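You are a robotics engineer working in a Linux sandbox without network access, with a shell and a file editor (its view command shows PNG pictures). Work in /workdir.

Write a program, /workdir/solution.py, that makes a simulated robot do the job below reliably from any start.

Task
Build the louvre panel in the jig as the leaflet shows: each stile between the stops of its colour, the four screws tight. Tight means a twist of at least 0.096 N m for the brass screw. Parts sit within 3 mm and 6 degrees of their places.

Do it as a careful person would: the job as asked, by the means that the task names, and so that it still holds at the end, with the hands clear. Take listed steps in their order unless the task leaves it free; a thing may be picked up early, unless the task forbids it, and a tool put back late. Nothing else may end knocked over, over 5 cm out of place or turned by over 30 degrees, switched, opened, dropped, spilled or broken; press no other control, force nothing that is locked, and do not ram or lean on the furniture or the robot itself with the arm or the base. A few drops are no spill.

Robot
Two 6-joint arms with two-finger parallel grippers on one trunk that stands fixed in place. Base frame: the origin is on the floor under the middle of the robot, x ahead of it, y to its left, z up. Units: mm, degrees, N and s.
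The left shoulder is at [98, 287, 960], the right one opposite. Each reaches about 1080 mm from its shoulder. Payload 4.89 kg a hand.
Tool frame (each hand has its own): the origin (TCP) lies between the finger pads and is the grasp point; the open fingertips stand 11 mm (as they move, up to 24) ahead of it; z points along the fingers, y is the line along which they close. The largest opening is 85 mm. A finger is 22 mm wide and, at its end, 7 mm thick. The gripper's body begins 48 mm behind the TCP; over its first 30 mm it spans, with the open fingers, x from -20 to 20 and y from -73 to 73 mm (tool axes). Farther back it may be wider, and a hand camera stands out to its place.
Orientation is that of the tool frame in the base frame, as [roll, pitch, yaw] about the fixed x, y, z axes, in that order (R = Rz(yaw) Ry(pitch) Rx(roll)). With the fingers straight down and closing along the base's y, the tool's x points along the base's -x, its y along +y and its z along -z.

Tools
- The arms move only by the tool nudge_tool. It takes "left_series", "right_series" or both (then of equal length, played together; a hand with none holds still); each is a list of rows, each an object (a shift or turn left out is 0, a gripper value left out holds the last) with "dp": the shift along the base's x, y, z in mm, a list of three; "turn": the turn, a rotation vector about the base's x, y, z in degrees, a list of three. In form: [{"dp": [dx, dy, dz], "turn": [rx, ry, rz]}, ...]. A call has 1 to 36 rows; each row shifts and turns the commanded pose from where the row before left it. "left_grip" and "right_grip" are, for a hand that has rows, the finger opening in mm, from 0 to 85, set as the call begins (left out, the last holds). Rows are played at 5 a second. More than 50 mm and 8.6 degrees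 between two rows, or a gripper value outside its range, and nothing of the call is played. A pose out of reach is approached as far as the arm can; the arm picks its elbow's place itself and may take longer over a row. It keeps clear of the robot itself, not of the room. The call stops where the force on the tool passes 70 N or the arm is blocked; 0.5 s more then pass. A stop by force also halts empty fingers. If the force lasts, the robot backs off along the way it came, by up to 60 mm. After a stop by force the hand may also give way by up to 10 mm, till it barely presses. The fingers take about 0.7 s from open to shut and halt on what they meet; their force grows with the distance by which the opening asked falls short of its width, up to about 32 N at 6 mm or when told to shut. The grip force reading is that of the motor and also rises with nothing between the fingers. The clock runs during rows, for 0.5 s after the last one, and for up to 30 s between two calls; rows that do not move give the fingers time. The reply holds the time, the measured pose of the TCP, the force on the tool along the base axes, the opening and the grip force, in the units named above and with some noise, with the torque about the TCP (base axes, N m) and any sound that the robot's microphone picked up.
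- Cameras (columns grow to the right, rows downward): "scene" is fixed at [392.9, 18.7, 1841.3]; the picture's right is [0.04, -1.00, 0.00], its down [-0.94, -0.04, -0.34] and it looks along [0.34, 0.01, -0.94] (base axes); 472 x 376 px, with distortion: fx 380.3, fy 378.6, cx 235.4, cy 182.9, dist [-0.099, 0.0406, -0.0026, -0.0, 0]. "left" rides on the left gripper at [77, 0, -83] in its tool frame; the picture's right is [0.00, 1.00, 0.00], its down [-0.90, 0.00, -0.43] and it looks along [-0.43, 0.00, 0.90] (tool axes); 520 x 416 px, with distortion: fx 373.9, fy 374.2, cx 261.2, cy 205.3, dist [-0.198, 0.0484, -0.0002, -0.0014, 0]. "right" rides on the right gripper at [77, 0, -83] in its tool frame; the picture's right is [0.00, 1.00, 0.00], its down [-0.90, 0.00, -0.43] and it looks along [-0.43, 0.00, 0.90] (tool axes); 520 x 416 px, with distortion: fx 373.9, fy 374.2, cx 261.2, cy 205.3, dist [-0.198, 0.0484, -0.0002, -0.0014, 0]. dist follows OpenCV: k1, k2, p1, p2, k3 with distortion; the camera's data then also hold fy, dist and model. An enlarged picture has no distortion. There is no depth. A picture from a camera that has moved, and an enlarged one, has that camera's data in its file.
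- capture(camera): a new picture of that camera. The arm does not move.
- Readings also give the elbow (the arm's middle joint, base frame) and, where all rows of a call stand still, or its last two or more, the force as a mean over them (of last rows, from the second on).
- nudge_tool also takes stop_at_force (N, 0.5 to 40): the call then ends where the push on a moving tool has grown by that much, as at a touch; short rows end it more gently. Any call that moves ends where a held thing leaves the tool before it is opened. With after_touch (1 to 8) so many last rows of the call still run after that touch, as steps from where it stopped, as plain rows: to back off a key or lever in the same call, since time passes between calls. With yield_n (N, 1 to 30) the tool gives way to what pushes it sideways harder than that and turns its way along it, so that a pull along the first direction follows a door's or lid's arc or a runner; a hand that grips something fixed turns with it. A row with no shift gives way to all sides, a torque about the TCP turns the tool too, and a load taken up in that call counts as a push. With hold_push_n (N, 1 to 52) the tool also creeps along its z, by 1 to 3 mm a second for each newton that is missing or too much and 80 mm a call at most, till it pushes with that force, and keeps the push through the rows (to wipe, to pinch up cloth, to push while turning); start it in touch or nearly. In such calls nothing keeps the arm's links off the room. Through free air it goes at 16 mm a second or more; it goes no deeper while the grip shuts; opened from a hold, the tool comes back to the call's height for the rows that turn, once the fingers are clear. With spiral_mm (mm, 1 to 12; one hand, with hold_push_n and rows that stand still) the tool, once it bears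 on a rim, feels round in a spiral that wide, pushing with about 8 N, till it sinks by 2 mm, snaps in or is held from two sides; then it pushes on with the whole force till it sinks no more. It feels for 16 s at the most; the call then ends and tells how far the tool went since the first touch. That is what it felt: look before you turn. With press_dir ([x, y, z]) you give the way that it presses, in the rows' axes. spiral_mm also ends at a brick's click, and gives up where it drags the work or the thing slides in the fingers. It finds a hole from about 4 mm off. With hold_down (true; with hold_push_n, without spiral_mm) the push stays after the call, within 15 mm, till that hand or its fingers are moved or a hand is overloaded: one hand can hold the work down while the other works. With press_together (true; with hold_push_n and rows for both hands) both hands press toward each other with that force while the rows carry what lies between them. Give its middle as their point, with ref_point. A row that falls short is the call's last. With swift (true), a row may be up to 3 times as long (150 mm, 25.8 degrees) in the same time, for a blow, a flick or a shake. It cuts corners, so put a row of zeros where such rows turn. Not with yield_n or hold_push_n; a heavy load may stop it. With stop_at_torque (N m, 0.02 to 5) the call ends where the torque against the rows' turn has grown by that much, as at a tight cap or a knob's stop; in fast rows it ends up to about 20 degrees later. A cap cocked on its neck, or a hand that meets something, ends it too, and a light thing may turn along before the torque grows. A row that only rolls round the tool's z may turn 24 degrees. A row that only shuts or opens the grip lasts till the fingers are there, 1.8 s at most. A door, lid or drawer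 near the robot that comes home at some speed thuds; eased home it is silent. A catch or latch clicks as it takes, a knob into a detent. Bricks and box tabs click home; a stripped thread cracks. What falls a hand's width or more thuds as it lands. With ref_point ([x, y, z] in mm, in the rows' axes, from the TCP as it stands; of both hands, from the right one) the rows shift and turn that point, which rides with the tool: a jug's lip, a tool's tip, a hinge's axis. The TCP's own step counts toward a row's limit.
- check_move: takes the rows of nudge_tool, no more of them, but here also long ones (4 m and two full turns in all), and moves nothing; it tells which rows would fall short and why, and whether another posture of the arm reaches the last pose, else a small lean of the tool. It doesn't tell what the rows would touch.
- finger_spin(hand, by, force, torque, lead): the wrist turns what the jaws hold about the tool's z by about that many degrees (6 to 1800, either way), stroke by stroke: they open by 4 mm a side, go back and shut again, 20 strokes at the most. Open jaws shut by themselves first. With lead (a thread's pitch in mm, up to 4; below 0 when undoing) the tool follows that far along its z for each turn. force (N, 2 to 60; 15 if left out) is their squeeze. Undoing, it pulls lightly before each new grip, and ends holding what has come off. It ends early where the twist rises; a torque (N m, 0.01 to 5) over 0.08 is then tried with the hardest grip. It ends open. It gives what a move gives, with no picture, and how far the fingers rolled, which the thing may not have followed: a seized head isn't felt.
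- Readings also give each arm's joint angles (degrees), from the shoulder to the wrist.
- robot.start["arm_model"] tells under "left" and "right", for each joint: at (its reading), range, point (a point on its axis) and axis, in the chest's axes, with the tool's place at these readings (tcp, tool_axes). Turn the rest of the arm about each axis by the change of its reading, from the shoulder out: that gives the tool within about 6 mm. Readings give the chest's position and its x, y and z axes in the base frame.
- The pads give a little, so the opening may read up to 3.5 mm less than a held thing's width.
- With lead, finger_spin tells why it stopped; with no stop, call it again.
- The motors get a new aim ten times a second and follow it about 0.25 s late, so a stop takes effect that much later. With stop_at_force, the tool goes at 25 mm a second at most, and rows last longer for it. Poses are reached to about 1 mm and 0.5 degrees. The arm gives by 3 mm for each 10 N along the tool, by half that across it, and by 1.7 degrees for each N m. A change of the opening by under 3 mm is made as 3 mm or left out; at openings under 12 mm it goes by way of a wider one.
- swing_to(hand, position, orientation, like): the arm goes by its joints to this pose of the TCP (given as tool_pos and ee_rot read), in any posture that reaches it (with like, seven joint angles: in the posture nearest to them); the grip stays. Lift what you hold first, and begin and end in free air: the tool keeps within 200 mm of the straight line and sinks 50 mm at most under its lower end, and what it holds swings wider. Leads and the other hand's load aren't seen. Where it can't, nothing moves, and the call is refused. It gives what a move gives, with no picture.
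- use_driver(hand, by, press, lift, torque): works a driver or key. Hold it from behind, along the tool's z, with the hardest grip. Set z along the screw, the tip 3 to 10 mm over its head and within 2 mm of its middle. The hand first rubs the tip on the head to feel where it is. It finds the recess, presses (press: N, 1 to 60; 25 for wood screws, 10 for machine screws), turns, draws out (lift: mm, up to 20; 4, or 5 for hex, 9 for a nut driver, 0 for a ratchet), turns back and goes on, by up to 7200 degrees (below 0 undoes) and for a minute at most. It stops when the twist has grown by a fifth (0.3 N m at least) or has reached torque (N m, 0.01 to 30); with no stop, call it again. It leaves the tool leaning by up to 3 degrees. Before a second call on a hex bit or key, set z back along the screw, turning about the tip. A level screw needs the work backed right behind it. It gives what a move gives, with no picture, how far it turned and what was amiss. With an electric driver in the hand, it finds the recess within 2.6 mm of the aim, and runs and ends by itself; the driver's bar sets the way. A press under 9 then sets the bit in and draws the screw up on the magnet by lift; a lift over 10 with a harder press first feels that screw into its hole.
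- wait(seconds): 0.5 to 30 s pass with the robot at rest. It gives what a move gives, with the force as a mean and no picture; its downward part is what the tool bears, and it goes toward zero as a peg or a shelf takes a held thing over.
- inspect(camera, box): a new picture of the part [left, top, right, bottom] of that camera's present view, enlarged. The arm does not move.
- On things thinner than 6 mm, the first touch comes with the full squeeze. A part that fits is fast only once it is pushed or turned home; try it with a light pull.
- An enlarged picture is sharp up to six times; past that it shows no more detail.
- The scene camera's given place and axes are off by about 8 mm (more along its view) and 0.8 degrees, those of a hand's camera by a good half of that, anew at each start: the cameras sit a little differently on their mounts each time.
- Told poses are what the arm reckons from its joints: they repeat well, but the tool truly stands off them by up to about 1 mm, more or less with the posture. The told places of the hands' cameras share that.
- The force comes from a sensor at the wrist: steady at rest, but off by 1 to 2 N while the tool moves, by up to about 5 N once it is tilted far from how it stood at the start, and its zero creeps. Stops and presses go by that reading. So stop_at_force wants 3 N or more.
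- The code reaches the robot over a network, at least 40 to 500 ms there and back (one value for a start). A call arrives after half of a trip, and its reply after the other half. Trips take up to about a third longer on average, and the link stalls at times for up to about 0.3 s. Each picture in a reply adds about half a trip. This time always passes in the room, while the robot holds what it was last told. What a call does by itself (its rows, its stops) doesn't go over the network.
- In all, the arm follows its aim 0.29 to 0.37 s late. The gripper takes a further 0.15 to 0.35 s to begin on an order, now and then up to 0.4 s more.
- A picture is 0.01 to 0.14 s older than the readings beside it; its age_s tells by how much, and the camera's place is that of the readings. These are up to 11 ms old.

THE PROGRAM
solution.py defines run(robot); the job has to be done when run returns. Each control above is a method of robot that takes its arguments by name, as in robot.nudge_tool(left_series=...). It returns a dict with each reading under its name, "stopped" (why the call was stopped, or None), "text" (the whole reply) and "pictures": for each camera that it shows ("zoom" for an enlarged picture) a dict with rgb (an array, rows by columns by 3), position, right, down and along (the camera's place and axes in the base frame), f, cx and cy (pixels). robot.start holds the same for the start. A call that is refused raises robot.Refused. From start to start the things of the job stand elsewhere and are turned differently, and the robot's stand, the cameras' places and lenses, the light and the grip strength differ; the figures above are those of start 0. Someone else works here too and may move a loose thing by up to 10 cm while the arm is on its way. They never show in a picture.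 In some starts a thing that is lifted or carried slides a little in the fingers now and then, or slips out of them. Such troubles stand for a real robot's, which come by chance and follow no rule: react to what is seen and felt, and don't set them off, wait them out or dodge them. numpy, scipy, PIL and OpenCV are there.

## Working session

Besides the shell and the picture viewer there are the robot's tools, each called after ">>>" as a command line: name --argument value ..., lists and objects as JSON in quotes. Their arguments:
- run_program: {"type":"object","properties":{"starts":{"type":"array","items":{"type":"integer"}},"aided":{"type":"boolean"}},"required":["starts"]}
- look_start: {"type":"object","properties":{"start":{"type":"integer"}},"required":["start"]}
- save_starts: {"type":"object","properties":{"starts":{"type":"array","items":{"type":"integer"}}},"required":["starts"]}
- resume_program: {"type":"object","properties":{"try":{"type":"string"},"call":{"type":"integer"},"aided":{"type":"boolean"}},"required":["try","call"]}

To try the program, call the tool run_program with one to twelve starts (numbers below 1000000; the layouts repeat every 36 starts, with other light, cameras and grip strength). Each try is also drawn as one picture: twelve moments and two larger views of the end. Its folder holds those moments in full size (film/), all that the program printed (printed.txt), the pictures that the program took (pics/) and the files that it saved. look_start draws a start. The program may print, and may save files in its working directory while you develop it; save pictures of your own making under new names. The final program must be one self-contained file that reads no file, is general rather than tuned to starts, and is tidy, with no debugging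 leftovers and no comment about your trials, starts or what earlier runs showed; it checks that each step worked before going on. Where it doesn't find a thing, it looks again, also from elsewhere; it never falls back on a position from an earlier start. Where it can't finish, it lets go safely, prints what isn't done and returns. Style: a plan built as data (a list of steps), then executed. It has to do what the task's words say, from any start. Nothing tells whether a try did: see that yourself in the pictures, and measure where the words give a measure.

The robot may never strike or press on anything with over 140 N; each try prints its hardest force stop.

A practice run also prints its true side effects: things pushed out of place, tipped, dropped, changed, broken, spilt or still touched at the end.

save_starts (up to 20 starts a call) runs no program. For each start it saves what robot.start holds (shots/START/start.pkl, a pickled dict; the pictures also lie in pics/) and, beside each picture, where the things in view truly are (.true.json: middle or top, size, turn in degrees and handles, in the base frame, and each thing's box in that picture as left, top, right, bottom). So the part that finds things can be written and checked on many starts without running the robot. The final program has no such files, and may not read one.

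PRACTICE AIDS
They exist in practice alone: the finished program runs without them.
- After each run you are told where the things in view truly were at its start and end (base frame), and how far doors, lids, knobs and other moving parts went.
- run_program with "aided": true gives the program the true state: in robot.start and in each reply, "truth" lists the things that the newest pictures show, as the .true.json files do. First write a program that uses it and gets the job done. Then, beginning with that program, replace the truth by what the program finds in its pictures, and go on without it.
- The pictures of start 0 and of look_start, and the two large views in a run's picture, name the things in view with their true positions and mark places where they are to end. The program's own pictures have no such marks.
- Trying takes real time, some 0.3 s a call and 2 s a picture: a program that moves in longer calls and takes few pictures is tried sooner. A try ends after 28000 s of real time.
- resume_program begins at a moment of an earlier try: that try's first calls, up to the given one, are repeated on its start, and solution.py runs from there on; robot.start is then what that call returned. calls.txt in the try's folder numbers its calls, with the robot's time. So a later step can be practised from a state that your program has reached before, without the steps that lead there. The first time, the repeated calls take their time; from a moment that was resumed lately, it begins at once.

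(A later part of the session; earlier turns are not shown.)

```bash
cd /workdir && cat src/70_screws* src/80_driver* src/90_plan*
```

```text
# ---------------------------------------------------------------- screws
# The left hand stands each screw in its hole, holding it by the head.

SCREWS = [f"screw {k}" for k in range(1, 5)]
BEAD_TOP = PLATE + 44
STARTED, DRIVEN = BEAD_TOP + 3, BEAD_TOP - 8  # the height of a screw's middle, stood in its hole and tight
SCREW_SPOTS = [(120, 230), (150, 420), (-40, 260), (-40, 450), (220, 120), (0, 0), (-60, -200)]  # where to look for loose ones


def head_grasp(lean):
    """The tool's pose in a standing screw's frame, with the head just inside the pads' ends."""
    return shift(z=10) @ turn(y=-lean) @ FINGERS_DOWN @ shift(-3, 0, 4.5 - fingertip(9))


def lying_grasp(yaw, tilt):
    """The tool's pose in a lying screw's frame, with the pads' lowest corner on the bench.

    At yaw 0 or 180 the pads meet the sides of the head; at 90 or 270 they meet the screw's two ends."""
    x, height, width = (9.9, 4.65, 9.0) if yaw % 180 == 0 else (0.0, 3.4, 24.0)
    sin, cos = abs(np.sin(np.radians(tilt))), np.cos(np.radians(tilt))
    inset = np.clip(0.35 * height / max(sin, 0.01), height / (sin + cos), 11)
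    depth = (height - inset * sin) / cos
    anchor = turn(y=-83) @ shift(x, 0, height - 3.4) @ turn(z=yaw) @ turn(y=-tilt)
    return anchor @ FINGERS_DOWN @ shift(np.sign(tilt) * (inset - 11), 0, depth - fingertip(width))


def facing(point, z, turns):
    """Upright poses over a point, turned by these angles from the left arm's heading."""
    return [flat(*point[:2], z, heading("left", point) + yaw) for yaw in turns]


def look_down_at(shop, point, far):
    return shop.left.look_at(point, far, heading("left", point), 10)


def standing_screws(shop):
    world = shop.world
    if shop.tries or "screw block" not in world.poses:
        shop.survey_supplies()
    if "screw block" not in world.poses:
        return []
    view = shop.left.look_at(apply(world.poses["screw block"], (0, 0, 15)), 220, tilt=20)
    keep("block", view)  # dev
    if not world.refit("screw block", [view], (4, 4, 0, 0, 0, 2)):
        raise Trouble("the screw block is not where it was")
    fits = [Fit(SCREW, world.poses["screw block"] @ shift(x, 0, 16), [view], (1.5, 1.5, 0, 1, 1, 0), world.things())
            for x in (-75, -25, 25, 75)]
    note("standing", np.array([fit.share for fit in fits]))  # dev
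    return [facing(fit.pose[:3, 3], BENCH + 16, [0])[0] for fit in fits if fit.share > 0.6]


def lying_fits(shop, view, centre, reach, count):
    """Fits of what looks like a screw lying round a point, on the bench or on top of something; the best first."""
    kind, things = KINDS["screw"], shop.world.on_bench()
    tall = [(shop.world.shapes[name], T) for name, T in shop.world.poses.items() if name in ("leaflet", "comb", *SLATS, *SCREWS)]
    guesses = kind.guesses([view], centre, (reach, reach), count, tall, Relief(things, centre, reach))
    return sorted((kind.fit(T, [view], things) for score, T in guesses if score > 0.2), key=lambda fit: -fit.share - fit.support)


def screw_lying_near(shop, point):
    """The pose of the screw that lies within a few cm of a point, from close by; None if there is none."""
    view = look_down_at(shop, point, 170)
    keep("lying", view)  # dev
    fits = lying_fits(shop, view, point, 36, 3)
    note("lying", *[np.r_[fit.share, fit.pose[:3, 3].round()] for fit in fits])  # dev
    return fits[0].pose if fits and fits[0].share + fits[0].support > 1.25 else None


def lying_screw(shop, name):
    """The pose of a loose screw. One that has fallen is sought there first."""
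    fallen = [apply(inverse(shop.right.jig), T[:3, 3])[:2] for T in [shop.world.lost.get(name)] if T is not None]
    checked = []
    for x, y in [*fallen, *SCREW_SPOTS]:
        view, = shop.overview(shop.left, [(x, y)], 300)
        fits = lying_fits(shop, view, shop.spot(x, y), 220, 10)
        note("loose", *[np.r_[fit.share, fit.support, fit.pose[:3, 3].round()] for fit in fits[:5]])  # dev
        points = [fit.pose[:3, 3] for fit in fits if fit.share + fit.support > 1.0]
        for point in [p for p in points if all(np.linalg.norm(p - q) > 15 for q in checked)][:3]:
            checked.append(point)
            T = screw_lying_near(shop, point)
            if T is not None:
                return T
    raise Trouble("no screw is to be seen")


def handy_rests(shop):
    """Free places on the bench where a screw would lie with its head toward the left arm."""
    spots = [shop.spot(x, y) for x in range(-120, 81, 40) for y in range(200, 481, 40)]
    rests = np.array([facing(spot, BENCH, [180])[0] @ KINDS["screw"].rest for spot in spots])
    room = gaps_to(rests[:, None, :3, 3], np.zeros(1), shop.world.things(skip=("bench",)))
    prices = shop.left.price(rests @ lying_grasp(0, -60), 19.0, ("bench",), 30.0) + 0.1 * np.maximum(60 - room, 0)
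    return list(rests[np.argsort(prices)[:4]])


def lay_handy(shop, name):
    """Lays a screw that cannot be taken by its head where it can."""
    hand, rests = shop.left, handy_rests(shop)
    options = [(abs(tilt) / 10 + extra, width, lying_grasp(yaw, tilt)) for tilt in range(-48, 49, 8)
               for width, yaws, extra in ((9.0, (0, 180), 0), (24.0, (90, 270), 3)) for yaw in yaws]
    take(hand, name, choose_grasp(hand, name, options, rests, 30.0), (0, 1.5, 1.5, 5, 0, 0), 30.0, touch=True)
    set_down(hand, rests)


def pick_screw(shop, name, seats):
    hand, world = shop.left, shop.world
    for other in set(SCREWS) - shop.seated:
        world.drop(other)
    standing = []
    if (shop.block_in_use or shop.tries) and (name not in world.lost or shop.tries > 2):
        standing = standing_screws(shop)
        shop.block_in_use = len(standing) > 1
    if standing:
        world.put(name, SCREW, standing[0])
        options = [(abs(lean - 15) / 8 + abs(yaw) / 30, 9.0, turn(z=yaw) @ head_grasp(lean))
                   for lean in (10, 16, 22, 28, 33, 37) for yaw in (0, -25, 25, -50, 50)]
        return take(hand, name, choose_grasp(hand, name, options, seats, 30.0), (2, 2, 0, 1, 1, 0), 30.0)
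    T = lying_screw(shop, name)
    for _ in range(2):
        world.put(name, SCREW, T)
        options = [((60 - tilt) / 4, 9.0, lying_grasp(0, -tilt)) for tilt in (60, 56, 52, 48)]
        choice = choose_grasp(hand, name, options, seats, 30.0)
        if choice is not None:
            return take(hand, name, choice, (0, 1.5, 1.5, 5, 0, 0), 30.0, touch=True)
        lay_handy(shop, name)
        T = screw_lying_near(shop, world.poses.pop(name)[:3, 3])
        if T is None:
            break
    raise Trouble("the screw does not lie where it can be taken")


def find_hole(view, place):
    """The middle of the screw hole near its place, or None if it does not show."""
    keep("hole", view)  # dev
    fit = Fit(HOLE, shift(*place), [view], (3, 3, 0, 0, 0, 0))
    note("hole", fit.share, fit.pose[:3, 3] - place)  # dev
    return fit.pose[:3, 3] if fit.share > 0.75 else None


def stands_in_hole(shop, name, view, hole):
    """Whether a screw shows standing in a hole, and the hole no longer does. If so, it counts as seated."""
    fit = Fit(SCREW, facing(hole, STARTED, [0])[0], [view], (1.5, 1.5, 1, 2, 2, 0), shop.world.things(skip=(name,)))
    note("STANDS", name, fit.share, fit.support, fit.pose[:3, 3] - (*hole[:2], STARTED), tilt_of(fit.pose))  # dev
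    if fit.share < 0.5 or fit.pose[2, 3] > STARTED + 4 or np.linalg.norm(fit.pose[:2, 3] - hole[:2]) > 3.5:
        return False
    shop.world.put(name, SCREW, facing(fit.pose[:3, 3], STARTED, [0])[0])
    shop.seated.add(name)
    return True


def fit_screw(shop, name, side, end):
    hand = shop.left
    shop.park(shop.right)
    place = apply(hand.jig, (95 * side, HOLE_X * end, 44))
    view = look_down_at(shop, place, 160)
    hole = find_hole(view, place)
    if hand.held != name:
        if hole is None and stands_in_hole(shop, name, view, place):
            return
        pick_screw(shop, name, facing(place, STARTED, range(-45, 46, 15)))
    if hole is None:
        hole = find_hole(look_down_at(shop, place, 160), place)
    if hole is None:
        raise Trouble("the screw hole is not to be seen")
    seats = facing(hole, STARTED, range(-45, 46, 15))
    seat = seats[best_seat(hand, [above(seat, 1) for seat in seats], 30.0)]
    hover = above(seat, 21) @ inverse(hand.load[1])
    beside = moved(hover, shop.spot(104 * side, 150, 52) - place)  # the way along the bead keeps the screw off the open slats
    if hand.room([beside], load=hand.load)[0] > 14:
        hand.travel(beside)
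    hand.travel(hover)
    for dx, dy in [*SEARCH, (1, 1), (-1, -1), (1, -1), (-1, 1)]:
        check_load(hand, hand.look(), (0.5, 0.4, 0.8, 3, 6, 0))
        goal = seat @ shift(dx, dy) @ inverse(hand.load[1])
        hand.settle(above(goal, 14))
        hand.slide((0, 0, -15), 3.5, 1.0)
        short = hand.pose[2, 3] - goal[2, 3]
        note("screw down", dx, dy, hand.force, np.r_[difference(goal, hand.pose)])  # dev
        if short < 3.5:
            break
        hand.line(above(hand.aim, 21 - short), 6)
    else:
        raise Trouble("the screw does not enter its hole")
    leave(hand, 30.0)
    shop.world.lost[name] = shop.world.poses.pop(name)
    view = hand.look()
    keep("stood", view)  # dev
    if not stands_in_hole(shop, name, view, hole):
        raise Trouble("the screw does not stand in its hole")
# ---------------------------------------------------------------- the electric driver
# It runs while it is pushed onto a screw, until its clutch clicks. The left hand holds it at a slant, to reach the far screws.

DRIVER_SLACK = (4, 1, 6, 1, 8, 1)
AIM_OFFSETS = [(0, 0, 0), (0, 0, 0), (1, 0, 0), (-1, 0, 0), (0, 1, 0), (0, -1, 0)]  # try by try


def driver_seats(shop, name):
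    """The driver's poses with its tip on a screw's head."""
    head = apply(shop.world.poses[name], (0, 0, 12))
    return facing(head, head[2] + BIT, [yaw + flip for yaw in range(-45, 46, 15) for flip in (0, 180)])


def pick_driver(shop):
    hand, world = shop.left, shop.world
    if shop.tries or "driver" not in world.poses:
        shop.survey_supplies()
    if "driver" not in world.poses:
        raise Trouble("the electric driver is not to be seen")
    T = world.poses["driver"]
    view = hand.look_at(apply(T, (0, 0, -30)), 200, heading("left", T[:3, 3]), 35)
    keep("pre driver", view, T=T)  # dev
    if not world.refit("driver", [view], (4, 4, 0.5, 0.5, 0.5, 4)):
        raise Trouble("the electric driver is not where it was")
    options = [(abs(lean - 46) / 4, 42.0, turn(z=flip) @ shift(z=-24) @ turn(y=-lean) @ FINGERS_DOWN)
               for flip in (0, 180) for lean in (42, 46, 50, 54)]
    seats = [above(seat, 2) for seat in driver_seats(shop, SCREWS[0])]
    take(hand, "driver", choose_grasp(hand, "driver", options, seats, 50.0), (2, 2, 0.3, 0.3, 0.3, 2), 50.0)
    shop.driver_home = above(hand.pose @ hand.load[1], -50)
    hand.line(above(hand.aim, 36), 12)


def sight_screw(shop, name):
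    """The way from the bit's tip to the screw's head, as the right camera sees the two from two sides."""
    left, world = shop.left, shop.world
    screw, driver = world.poses[name], left.pose @ left.load[1]
    views = [shop.right.look_at(apply(screw, (0, 0, 22)), 200, yaw, 50, (0, -15, 15)) for yaw in (25, 95)]
    [keep("sight", view, T=driver, screw=screw) for view in views]  # dev
    tip = Fit(TIP, driver @ shift(z=-BIT), views, (4, 4, 3, 1, 1, 0))
    head = Fit(SCREW, screw, views, (2.5, 2.5, 2.5, 1, 1, 0), world.things(skip=(name,)))
    note("sight", tip.share, (inverse(driver) @ tip.pose)[:3, 3], tip.spread, head.share, difference(screw, head.pose)[0])  # dev
    if min(tip.share, head.share) < 0.5:
        raise Trouble("the bit and the screw are not to be seen")
    return apply(head.pose, (0, 0, 12)) - tip.pose[:3, 3]


def hold_bead(shop, name):
    """Sets the right hand's shut fingertips on the bead, beside a screw and the driver."""
    hand = shop.right
    x, y, _ = apply(inverse(hand.jig), shop.world.poses[name][:3, 3])
    options = [(abs(apart - 60) / 10 + abs(lean - 40) / 8 + abs(yaw - 90) / 15,
                hand.jig @ flat(90 * np.sign(x), y - apart, 44, yaw) @ turn(z=flip) @ grasp_pose(0, 0, 0, tilt, 0))
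               for apart in (50, 80) if y - apart > -128 for lean in (24, 32, 40, 50, 60) for yaw in range(30, 121, 15)
               for flip, tilt in ((0, lean), (180, -lean))]
    costs, poses = (np.array(part) for part in zip(*options))
    room = hand.room(shift(z=25) @ poses, 0.0)
    costs += hand.price(shift(z=6) @ poses, 0.0, rise=20.0) + np.maximum(22 - room, 0) + NO_WAY * (room < 8)
    note("hold", costs.min(), room[costs.argmin()], poses[costs.argmin()])  # dev
    if costs.min() < NO_WAY:
        hand.travel(above(poses[costs.argmin()], 20), 0.0)
        if not hand.slide((0, 0, -16), 5.0):
            hand.slide((0, 0, -9), 4.0, 1.0)
        hand.line(above(hand.aim, -1))
        note("holding", hand.force, np.r_[difference(poses[costs.argmin()], hand.pose)])  # dev


def withdraw(shop, name, idle):
    """Draws the bit out. It clings to the screw, so the twist is taken off it and the other hand holds the work down."""
    hand = shop.left
    try:
        hold_bead(shop, name)
    finally:
        hand.rest()
        for _ in range(3):
            twist = hand.torque[2] - idle
            note("twist", twist, hand.force, hand.torque, hand.pose)  # dev
            if abs(twist) < 0.08:
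                break
            hand.play([moved(hand.aim, dr=(0, 0, np.round(9 * twist) / 2))] * 2)
        hand.line(above(hand.aim, 14), 2)
        hand.line(above(hand.aim, 18), 9)
        hand.aim = hand.pose
        note("out", hand.force, hand.pose, hand.reply["right_ft_force"])  # dev
    shop.right.line(above(shop.right.aim, 20), 10)
    shop.park(shop.right)


def tighten(shop, name):
    hand, world = shop.left, shop.world
    shop.park(shop.right)
    if hand.held != "driver":
        pick_driver(shop)
    way = best_seat(hand, [above(seat, 2) for seat in driver_seats(shop, name)], 20.0)
    hand.travel(above(driver_seats(shop, name)[way], 22) @ inverse(hand.load[1]))
    check_load(hand, hand.look(), DRIVER_SLACK)
    hand.settle(above(driver_seats(shop, name)[way], 16) @ inverse(hand.load[1]))
    goal = moved(hand.pose, sight_screw(shop, name) + AIM_OFFSETS[shop.tries % len(AIM_OFFSETS)])
    hand.line(above(goal, 6), 6)
    hand.settle(above(goal, 6))
    hand.slide((0, 0, -10), 4.0, 1.0)
    idle, height, tight = hand.torque[2], np.inf, False
    while height - hand.pose[2, 3] > 1.0 and not tight:
        height = hand.pose[2, 3]
        hand.play([hand.aim] * 15, hold_push_n=10, press_dir=[0, 0, -1])
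        tight = "click" in str(hand.reply.get("heard")) or abs(hand.torque[2] - idle) > 0.25
        note("drive", hand.force, hand.torque, np.r_[difference(goal, hand.pose)], hand.gap)  # dev
    sunk = apply(hand.pose @ hand.load[1], (0, 0, -BIT))[2] - 10
    world.poses[name][2, 3] = np.clip(sunk, DRIVEN, STARTED)
    note("SUNK", name, tight, sunk)  # dev
    withdraw(shop, name, idle)
    if not tight or sunk > DRIVEN + 3:
        raise Trouble("the screw has not been driven home")


def put_driver_back(shop):
    hand = shop.left
    if hand.held != "driver":
        return
    guess = flat(*shop.driver_home[:2, 3], BENCH + 70, 0)
    view = hand.look_at(guess[:3, 3], 230, heading("left", guess[:3, 3]), 45)
    keep("socket", view)  # dev
    socket = Fit(SOCKET, guess, [view], (6, 6, 0, 0, 0, 0))
    note("socket", socket.share, socket.pose[:3, 3] - guess[:3, 3])  # dev
    if socket.share < 0.7:
        raise Trouble("the driver's place is not to be seen")
    home = flat(*socket.pose[:2, 3], BENCH + 226.5, yaw_of(shop.driver_home))
    hand.travel(above(home, 85) @ inverse(hand.load[1]))
    check_load(hand, hand.look(), DRIVER_SLACK)
    goal = moved(home, (*np.multiply(2, SEARCH[shop.tries % len(SEARCH)]), 0)) @ inverse(hand.load[1])
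    hand.settle(above(goal, 75))
    short = lower(hand, goal, (67, 56))
    if short > 2.5:
        hand.line(above(hand.aim, 85 - short), 10)
        raise Trouble("the driver does not go into its place")
    leave(hand, 70.0)


# ---------------------------------------------------------------- the plan

def park_hands(shop):
    shop.park(shop.left)
    shop.park(shop.right)


PLAN = [
    ("find the jig", Shop.set_up),
    ("find the slats, screws and tools", Shop.survey_supplies),
    ("clear the jig", clear_jig),
    ("lay the red stile", fit_woodwork, "red stile", stile_seats, -1),
    ("lay the blue stile", fit_woodwork, "blue stile", stile_seats, 1),
    ("fit the left rail", fit_woodwork, "rail 1", rail_seats, 1),
    ("fit the right rail", fit_woodwork, "rail 2", rail_seats, -1),
    *((f"slide in {name}", fit_slat, name, y, 15 if y > -80 else 9) for name, y in zip(SLATS, range(80, -81, -32))),
    ("lay the far bead", fit_woodwork, "bead 1", bead_seats, 1),
    ("lay the near bead", fit_woodwork, "bead 2", bead_seats, -1),
    *((f"stand {name} in its hole", fit_screw, name, *corner) for name, corner in zip(SCREWS, itertools.product((1, -1), (-1, 1)))),
    *((f"tighten {name}", tighten, name) for name in SCREWS),
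    ("put the driver back", put_driver_back),
    ("clear the hands", park_hands),
]
TRIES = 8


def back_off(shop):
    """After a trouble: checks what the hands hold, and raises those that are close to something."""
    for hand in (shop.left, shop.right):
        hand.rest()
        hand.aim = hand.pose
        if not hand.held and hand.room([hand.pose], 85.0)[0] < 10:
            hand.line(moved(hand.aim, 45 * way_out(hand.aim)), 15, stop_at_force=15)


def attempt(shop, title, action, *details):
    """Does a step, trying again after a trouble. Tells whether it is done."""
    shop.world.snags.clear()
    for shop.tries in range(TRIES):
        try:
            if shop.tries:
                back_off(shop)
            action(shop, *details)
            return True
        except (Trouble, shop.robot.Refused) as trouble:
            print(f"{title}: {trouble}")
            note("TROUBLE", title, trouble, shop.left.reply["stopped"], shop.right.reply["stopped"])  # dev
    return False


def let_go(shop):
    """Lowers what the hands still hold until it rests on something, and releases it."""
    for hand in (shop.left, shop.right):
        if hand.held == "driver":
            put_driver_back(shop)
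        elif hand.held:
            hand.slide((0, 0, BENCH - hand.pose[2, 3]), 4.0)
            leave(hand)
    park_hands(shop)


def run(robot):
    shop = Shop(robot)
    for number, step in enumerate(PLAN):
        if not attempt(shop, *step):
            attempt(shop, "let go", let_go)
            print("Not done: " + "; ".join(title for title, *_ in PLAN[number:]))
            return
    print("The panel is built.")
```

```bash
cd /workdir && cat src/00_head* src/10_geo* src/40_arms* src/45_hand* 
```

```text
"""Builds the louvre panel in its jig: stiles, rails, slats, cover beads, then the four screws."""
import functools
import itertools

import cv2
import numpy as np
from scipy.ndimage import gaussian_filter1d
from scipy.optimize import least_squares, linear_sum_assignment
from scipy.spatial.transform import Rotation

BENCH = 740.0  # height of the bench top
PLATE = BENCH + 12  # height of the jig's plate
BIT = 220.0  # from the electric driver's top to its tip
HOLDER = 42.0  # from the middle of the tool block to either driver
HOLE_X, HOLE_Y = 70.0, -5.0  # where a stile or a bead has its screw holes


# ---------------------------------------------------------------- geometry
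# A pose is a 4 x 4 matrix. Lengths are in mm, angles in degrees.

def shift(x=0.0, y=0.0, z=0.0):
    T = np.eye(4)
    T[:3, 3] = x, y, z
    return T


def turn(x=0.0, y=0.0, z=0.0):
    """The pose that turns by the rotation vector (x, y, z)."""
    T = np.eye(4)
    T[:3, :3] = cv2.Rodrigues(np.radians([x, y, z], dtype=float))[0]
    return T


def nudged(T, d):
    """T, shifted by d[:3] and turned by d[3:] in its own axes."""
    return T @ shift(*d[:3]) @ turn(*d[3:])


def inverse(T):
    out = np.eye(4)
    out[:3, :3] = T[:3, :3].T
    out[:3, 3] = -T[:3, :3].T @ T[:3, 3]
    return out


def apply(T, points):
    return np.asarray(points, float) @ T[:3, :3].T + T[:3, 3]


def difference(A, B):
    """The shift and the turn, both in the base's axes, that take pose A to pose B."""
    return B[:3, 3] - A[:3, 3], Rotation.from_matrix(B[:3, :3] @ A[:3, :3].T).as_rotvec(degrees=True)


def distance(A, B):
    """How far apart two poses are, as (mm, degrees)."""
    return tuple(np.linalg.norm(part) for part in difference(A, B))


def moved(T, dp=(0, 0, 0), dr=(0, 0, 0)):
    """T, shifted by dp and turned on the spot by dr, in the base's axes."""
    out = turn(*dr) @ T
    out[:3, 3] = T[:3, 3] + dp
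    return out


def above(T, height):
    return shift(z=height) @ T


def between(A, B, step, angle):
    """Evenly spaced poses from A (left out) to B."""
    dp, dr = difference(A, B)
    n = int(max(1, np.ceil(np.linalg.norm(dp) / step), np.ceil(np.linalg.norm(dr) / angle)))
    return [moved(A, dp * k / n, dr * k / n) for k in range(1, n + 1)]


def flat(x, y, z, yaw):
    return shift(x, y, z) @ turn(z=yaw)


def yaw_of(T):
    return np.degrees(np.arctan2(T[1, 0], T[0, 0]))


def tilt_of(T):
    return np.degrees(np.arccos(np.clip(T[2, 2], -1, 1)))


def unit(v):
    return np.asarray(v, float) / np.linalg.norm(v)


def upright(T):
    """The turn about a bar's length that brings the face that is now uppermost to its top."""
    return max((turn(x=roll) for roll in (0, 90, 180, 270)), key=lambda R: (T @ R)[2, 2])


def spread_out(poses, points):
    """The same points, as each of these poses places them."""
    return np.einsum("nij,mj->nmi", poses[:, :3, :3], points) + poses[:, None, :3, 3]


FINGERS_DOWN = turn(y=180)
HALF_TURNS = [np.eye(4), turn(z=180), turn(x=180), turn(y=180)]


# ---------------------------------------------------------------- reach and clearance

SIDE = {"left": 1, "right": -1}
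UPPER_ARM, FOREARM, SIDESTEP, WRIST, HAND = 425.0, 392.0, 134.1, 100.0, 242.1
JOINT_LOW = np.array([-160, -85, 9, -60, 25, -168])  # the joints' ranges, less a margin
JOINT_HIGH = np.array([160, 105, 150, 200, 155, 168])


def shoulder(side):
    return np.array([60.0, 420.0 * SIDE[side], 960.0])


def heading(side, point):
    """The direction in which an arm reaches out to a point."""
    return np.degrees(np.arctan2(*(point[:2] - shoulder(side)[:2])[::-1]))


def joints_for(side, poses):
    """The six joint angles for each tool pose, with the elbow up. Out of reach, the elbow is at zero."""
    m, poses = SIDE[side], np.reshape(poses, (-1, 4, 4))
    z = poses[:, :3, 2]
    wrist = poses[:, :3, 3] - HAND * z - shoulder(side)
    radius = np.maximum(np.hypot(wrist[:, 0], wrist[:, 1]), SIDESTEP)
    bearing = np.arctan2(wrist[:, 1], wrist[:, 0]) + m * np.arcsin(SIDESTEP / radius)
    out, across = arm_plane(bearing)
    axis = np.cross(z, across)
    axis /= np.maximum(np.linalg.norm(axis, axis=1, keepdims=True), 1e-9)
    ahead, up = np.sum((wrist - WRIST * axis) * out, 1), (wrist - WRIST * axis)[:, 2]
    elbow = np.arccos(np.clip((ahead ** 2 + up ** 2 - UPPER_ARM ** 2 - FOREARM ** 2) / (2 * UPPER_ARM * FOREARM), -1, 1))
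    lift = np.arctan2(ahead, up) - np.arctan2(FOREARM * np.sin(elbow), UPPER_ARM + FOREARM * np.cos(elbow))
    dip = np.arctan2(-axis[:, 2], np.sum(axis * out, 1))
    swing = np.pi / 2 + m * np.arcsin(np.clip(np.sum(z * across, 1), -1, 1))
    roll = -m * np.arctan2(np.sum(poses[:, :3, 1] * axis, 1), -np.sum(poses[:, :3, 0] * axis, 1))
    return np.degrees(np.stack([-m * bearing, lift, elbow, lift + elbow - dip, swing, roll], 1))


def arm_plane(bearing):
    c, s = np.cos(bearing), np.sin(bearing)
    return np.stack([c, s, 0 * c], 1), np.stack([-s, c, 0 * c], 1)


def arm_at(side, joints):
    """For each set of joint angles, the tool's pose and the middles of balls that cover the arm."""
    m, up = SIDE[side], np.array([0.0, 0.0, 1.0])
    q = np.radians(np.reshape(joints, (-1, 6))).T[:, :, None]
    out, across = arm_plane(-m * q[0, :, 0])
    bend, dip = q[1] + q[2], q[1] + q[2] - q[3]
    elbow = shoulder(side) + UPPER_ARM * (np.sin(q[1]) * out + np.cos(q[1]) * up) - m * 7 * across
    knuckle = elbow + FOREARM * (np.sin(bend) * out + np.cos(bend) * up)
    axis = np.cos(dip) * out - np.sin(dip) * up
    corner = knuckle - m * (SIDESTEP - 7) * across
    wrist = corner + WRIST * axis
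    z = np.sin(q[4]) * np.cross(across, axis) - m * np.cos(q[4]) * across
    x = -np.cos(q[5]) * axis - m * np.sin(q[5]) * np.cross(axis, z)
    poses = np.tile(np.eye(4), (len(z), 1, 1))
    poses[:, :3] = np.stack([x, np.cross(z, x), z, wrist + HAND * z], 2)
    links = [(elbow, knuckle, 11), (knuckle + m * 16 * across, corner, 5), (corner - 20 * axis, wrist, 4)]
    return poses, np.stack([a + (b - a) * k for a, b, n in links for k in np.linspace(0, 1, n)], 1)


ARM_RADII = np.r_[np.linspace(62, 50, 11), np.full(9, 50.0)]


def hand_balls(gap):
    """Balls (x, y, z, radius) that cover the hand at this opening, in the tool frame."""
    tip, half = fingertip(gap), gap / 2
    balls = [(0, 0, z, 44) for z in range(-135, -271, -27)]
    balls += [(28 * np.cos(a), 28 * np.sin(a), -108, 15) for a in np.arange(8) * np.pi / 4]
    balls += [(-45, 0, -95, 19), (-45, 0, -114, 19), (83, 0, -101, 27), (55, 0, -120, 14)]
    for s in (-1, 1):
        balls += [(x, s * (half + 3.75), tip - 3.75 - 7 * k, 3.75) for x in (-7.25, 0, 7.25) for k in range(5)]
        balls += [(x, s * (half + y), tip - back, 4) for x in (-3, 3) for y, back in ((6, 14), (9, 22), (10, 30))]
        balls += [(x, s * (half + 9), tip - 45, 9) for x in (-11, 0, 11)]
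        knee, hip = np.array([half + 27, tip - 50]), np.array([53 + 0.14 * gap, -62 - 0.3 * gap])
        balls += [(x, s * y, z, 11) for x in (-5, 5) for y, z in np.linspace(knee, hip, 4)]
        balls += [(0, s * 14, -68, 21), (0, s * 30, -80, 21)]
    return np.array(balls, float)


def gaps_to(points, radii, things):
    """For each row of balls, the least gap to the boxes of these (shape, pose) pairs."""
    least = np.full(len(points), 99.0)
    low, high = points.min(1) - radii.max(), points.max(1) + radii.max()
    for shape, T in things:
        corners = apply(T, list(itertools.product(*zip(shape.low.min(0), shape.high.max(0)))))
        rows = np.all((low < corners.max(0) + 40) & (high > corners.min(0) - 40), 1)
        if rows.any():
            local = apply(inverse(T), points[rows]).astype(np.float32)
            for a, b in zip(shape.low, shape.high):
                beyond = np.abs(local - ((a + b) / 2).astype(np.float32)) - ((b - a) / 2).astype(np.float32)
                gap = np.linalg.norm(np.maximum(beyond, 0), axis=2) + np.minimum(beyond.max(2), 0) - radii
                least[rows] = np.minimum(least[rows], gap.min(1))
    return least


# ---------------------------------------------------------------- a hand and its camera

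NO_WAY = 100.0  # the price of a pose that the hand cannot take


class Trouble(Exception):
    """Something did not go as planned; the step looks again and tries anew."""


class Hand:
    def __init__(self, robot, side, world):
        self.robot, self.side, self.world = robot, side, world
        self.other = None
        self.mount = np.eye(4)  # how far the camera is off its told place
        self.tint = np.ones(3)  # the gains that take out its colour cast
        self.jig = None  # the jig's pose as this hand sees it
        self.held = None  # the name of what the hand holds
        self.load = None  # its shape, and its pose in the tool frame
        self.random = np.random.default_rng(0)
        self.read(robot.start)
        self.aim = self.pose  # the commanded pose

    def read(self, reply):
        self.pose = shift(*reply[f"{self.side}_tool_pos"])
        self.pose[:3, :3] = Rotation.from_euler("xyz", reply[f"{self.side}_ee_rot"], degrees=True).as_matrix()
        self.gap = float(reply[f"{self.side}_finger_gap"])
        self.force = np.array(reply.get(f"{self.side}_mean force", reply[f"{self.side}_ft_force"]), float)
        self.torque = np.array(reply[f"{self.side}_torque"], float)
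        self.reply = reply

    # ---- moving

    def play(self, poses, grip=None, **options):
        """Runs through these poses, one a row. Tells whether a force stopped it."""
        for first in range(0, len(poses), 36):
            rows = []
            for T in poses[first:first + 36]:
                dp, dr = difference(self.aim, T)
                rows.append({"dp": dp.tolist(), "turn": dr.tolist()})
                self.aim = T
            if grip is not None:
                options[f"{self.side}_grip"] = float(grip)
            self.read(self.robot.nudge_tool(**{f"{self.side}_series": rows}, **options))
            stopped = self.reply["stopped"]
            if stopped or "hold_push_n" in options:
                self.aim = self.pose
            if "left the tool" in str(stopped):
                self.rest(1.0)
            self.mind_load()
            if stopped:
                return True
        return False

    def line(self, goal, step=30.0, **options):
        return self.play(between(self.aim, goal, step, 6.0), **options)

    def feel(self, goal, force, step=4.0, **options):
        """Goes slowly toward the goal. Tells whether it met something."""
        return self.line(goal, step, stop_at_force=force, **options)

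    def rest(self, seconds=0.5):
        self.read(self.robot.wait(seconds=seconds))
        self.mind_load()

    def mind_load(self):
        """Raises Trouble if the fingers have shut on nothing where they held something."""
        if self.held and self.gap < 2.5:
            name, self.world.lost[self.held] = self.held, self.pose @ self.load[1]
            self.held = self.load = None
            raise Trouble(f"the {name} has slipped out of the {self.side} hand")

    def grip(self, opening):
        self.play([self.aim] * 3, opening)

    def release(self, opening):
        self.grip(opening)
        self.held = self.load = None

    def settle(self, goal):
        """The arm takes aims in steps of 1 mm and 0.5 degrees. Goes to the step nearest to the goal."""
        for _ in range(3):
            dp, dr = difference(self.pose, goal)
            dp, dr = np.round(dp) * (np.abs(dp) > 0.62), np.round(2 * dr) / 2 * (np.abs(dr) > 0.32)
            if not dp.any() and not dr.any():
                break
            if self.line(moved(self.aim, dp, dr), 5):
                raise Trouble(f"the {self.side} hand met something")

    def slide(self, dp, force, step=4.0):
        """Goes slowly by whole millimetres. Tells whether it met something."""
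        return self.feel(moved(self.aim, np.round(dp)), force, step)

    # ---- planning

    def balls(self, joints, gap, load):
        poses, arm = arm_at(self.side, joints)
        hand = hand_balls(gap)
        if load is not None:
            hand = np.vstack([hand, np.c_[apply(load[1], load[0].skin), np.zeros(len(load[0].skin))]])
        return (spread_out(poses, hand[:, :3]), hand[:, 3]), (arm, ARM_RADII)

    def room_at(self, joints, gap=None, load=None, skip=()):
        """The least gap to anything at each set of joint angles; far below zero if out of reach."""
        room = np.full(len(joints), -99.0)
        rows = np.all((joints > JOINT_LOW) & (joints < JOINT_HIGH), 1)
        if not rows.any():
            return room
        things = self.world.things(skip)
        if self.other.load and not {"other hand", "other load"} & set(skip):
            things.append((self.other.load[0], self.other.pose @ self.other.load[1]))
        groups = self.balls(joints[rows], self.gap if gap is None else gap, load)
        room[rows] = np.min([gaps_to(points, radii, things) for points, radii in groups], 0)
        if "other hand" not in skip:
            theirs = self.other.balls(joints_for(self.other.side, self.other.pose), self.other.gap, None)
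            for (points, radii), (spots, sizes) in itertools.product(groups, theirs):
                big, large = radii > 10, sizes > 10
                apart = np.linalg.norm(points[:, big, None] - spots[:, None, large], axis=3)
                room[rows] = np.minimum(room[rows], (apart - radii[big, None] - sizes[large]).min((1, 2)) - 5)
        return room

    def room(self, poses, gap=None, load=None, skip=()):
        return self.room_at(joints_for(self.side, poses), gap, load, skip)

    def price(self, poses, gap, skip=(), rise=60.0):
        """What speaks against each pose: little room at it or above it, or an arm at full stretch."""
        skip = (*skip, "other hand")
        room = np.minimum(self.room(poses, gap, skip=skip), self.room(shift(z=rise) @ poses, gap, skip=skip))
        stretch = np.maximum(25 - joints_for(self.side, poses)[:, 2], 0) / 4
        return stretch + 4 * np.clip(2 - room, 0, 3) + 0.3 * np.clip(8 - room, 0, 6) + NO_WAY * (room < -0.5)

    def route(self, goal, gap):
        """Joint angles along a free way to the goal, over one or two waypoints if need be."""
        start, end = joints_for(self.side, [self.aim, goal])
        start, gap = np.clip(start, JOINT_LOW + 0.1, JOINT_HIGH - 0.1), max(gap, self.gap)
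        ends = self.room_at(np.array([start, end]), gap, self.load)

        def leg(a, b):
            way = np.linspace(a, b, int(np.abs((b - a) * [1, 1, 1, 0.5, 0.5, 0.3]).max()) + 2)
            need = np.full(len(way), 14.0)
            for spot, room in zip((start, end), ends):
                need = np.minimum(need, room - 1 + 1.5 * np.abs(way - spot).max(1))
            return way if np.all(self.room_at(way, gap, self.load) >= need) else None

        way = leg(start, end)
        if way is not None:
            return way
        ahead, behind = [], []
        for attempt in range(250):
            wild = min(1.0, attempt / 60)
            share = self.random.choice([0.0, 0.5, 1.0, self.random.random()])
            base = arm_at(self.side, start + share * (end - start))[0][0]
            lift = [-self.random.uniform(0, 30 + 220 * wild), self.random.normal(0, 90 * wild),
                    self.random.uniform(20, 70 + 130 * wild)]
            via = joints_for(self.side, moved(base, lift, self.random.normal(0, 12 * wild, 3)))[0]
            if self.room_at(via[None], gap, self.load)[0] < 16:
                continue
            first, last = leg(start, via), leg(via, end)
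            if first is not None and last is not None:
                return np.vstack([first, last])
            pairs = [(first, b) for b in behind[-4:] if first is not None]
            pairs += [(a, last) for a in ahead[-4:] if last is not None]
            for a, b in pairs:
                middle = leg(a[-1], b[0])
                if middle is not None:
                    return np.vstack([a, middle, b])
            ahead += [first] if first is not None else []
            behind += [last] if last is not None else []
        raise Trouble(f"no free way for the {self.side} hand")

    def travel(self, goal, grip=None):
        """Goes to the goal by a free way, easing in and out."""
        if distance(self.aim, self.pose)[0] > 2.5:
            self.aim = self.pose
        if max(distance(self.aim, goal)) < 0.1 and abs((self.gap if grip is None else grip) - self.gap) < 3:
            return
        joints = self.route(goal, self.gap if grip is None else grip)
        poses = arm_at(self.side, joints)[0]
        step, angle = (32.0, 6.0) if self.load else (42.0, 7.5)
        moves = np.array([distance(a, b) for a, b in zip(poses, poses[1:])]) / [step, angle]
        run = np.r_[0, np.cumsum(moves.max(1) + 1e-6)]
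        speeds = np.r_[0.35, 0.7, np.ones(max(0, int(np.ceil(run[-1] - 2.1)))), 0.7, 0.35]
        marks = np.cumsum(speeds) * run[-1] / speeds.sum()
        rows = arm_at(self.side, np.stack([np.interp(marks, run, q) for q in joints.T], 1))[0]
        rows = between(self.aim, rows[0], 45, 8) + list(rows[1:-1]) + [goal]
        if self.play(rows, grip) or distance(self.pose, goal)[0] > 5:
            raise Trouble(f"the {self.side} hand was held up on its way")

    # ---- looking

    def view(self, picture):
        view = View(picture, self.gap, self.mount, self.tint)
        if self.load:
            view.blinds.append((self.load[0], view.tool @ self.load[1]))
        return view

    def look(self):
        self.rest()
        return self.view(self.robot.capture(camera=self.side)["pictures"][self.side])

    def zoom(self, view, point, times):
        """An enlarged picture round a point, from where this view was taken."""
        half = view.size / 2 / times
        middle = np.clip(view.project(point), half, view.size - half)
        box = [int(v) for v in (*(middle - half), *(middle + half))]
        return self.view(self.robot.inspect(camera=self.side, box=box)["pictures"]["zoom"])

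    def lookouts(self, target, far, yaw=0.0, tilt=20.0, turns=(0,)):
        """Free tool poses that put the target in the picture's clear part, those nearest the wish first."""
        options, clear = [], unit([0.42 if self.load else 0.0, -0.08, 1])
        for dy, dt, scale in itertools.product(turns, (0, 8, 16, 26, 36), (1.0, 0.85, 1.2)):
            camera = turn(z=yaw + dy) @ turn(y=25.48 - tilt - dt) @ FINGERS_DOWN @ LENS
            camera[:3, 3] = target - camera[:3, :3] @ clear * far * scale
            options.append((abs((dy + 90) % 180 - 90) / 3 + abs(yaw + dy) / 30 + dt + 60 * abs(scale - 1), camera @ inverse(LENS)))
        poses = np.array([T for _, T in sorted(options, key=lambda option: option[0])])
        return poses[self.room(poses, 85.0, self.load) > 14]

    def look_at(self, target, far, yaw=0.0, tilt=20.0, turns=(0, -20, 20, -40, 40), grip=85.0):
        poses = self.lookouts(np.asarray(target, float), far, yaw, tilt, turns)
        if not len(poses):
            raise Trouble(f"the {self.side} hand finds no place to look from")
        self.travel(poses[0], None if self.load else grip)
        return self.look()


class World:
    """Where the things are, as far as is known."""

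    def __init__(self):
        self.shapes, self.poses = {}, {}
        self.lost = {}  # where things were last seen that have fallen or are not found
        self.snags = []  # where the fingers have failed to grip
        self.put("bench", Shape([], [[(560, 1500), (-900, 900), (BENCH - 50, BENCH)]]), np.eye(4))

    def put(self, name, shape, T):
        self.shapes[name], self.poses[name] = shape, T

    def drop(self, name):
        self.poses.pop(name, None)

    def refit(self, name, views, slack):
        """Brings a thing's pose up to date. Tells whether it is still about where it was."""
        shape = self.shapes[name]
        fit = Fit(shape, self.poses[name], views, slack, self.things(skip=(name,)))
        note("refit", name, fit.share, fit.support, fit.pose, np.r_[difference(self.poses[name], fit.pose)])  # dev
        if fit.share < 0.55 or (fit.share < 0.8 and fit.support < 0.35):
            return False
        self.poses[name] = fit.pose
        for floor in (BENCH, PLATE):
            z = floor - shape.low[:, 2].min()
            if abs(fit.pose[2, 3] - z) < 2.5 and tilt_of(fit.pose) < 1.0 and shape.size[2] > 12:
                self.poses[name] = flat(*fit.pose[:2, 3], z, yaw_of(fit.pose))
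        return True

    def things(self, skip=()):
        return [(self.shapes[name], T) for name, T in self.poses.items() if name not in skip]

    def on_bench(self):
        """The things whose true shapes are known."""
        return self.things(skip=("bench", "leaflet", "wall", "tools"))
```

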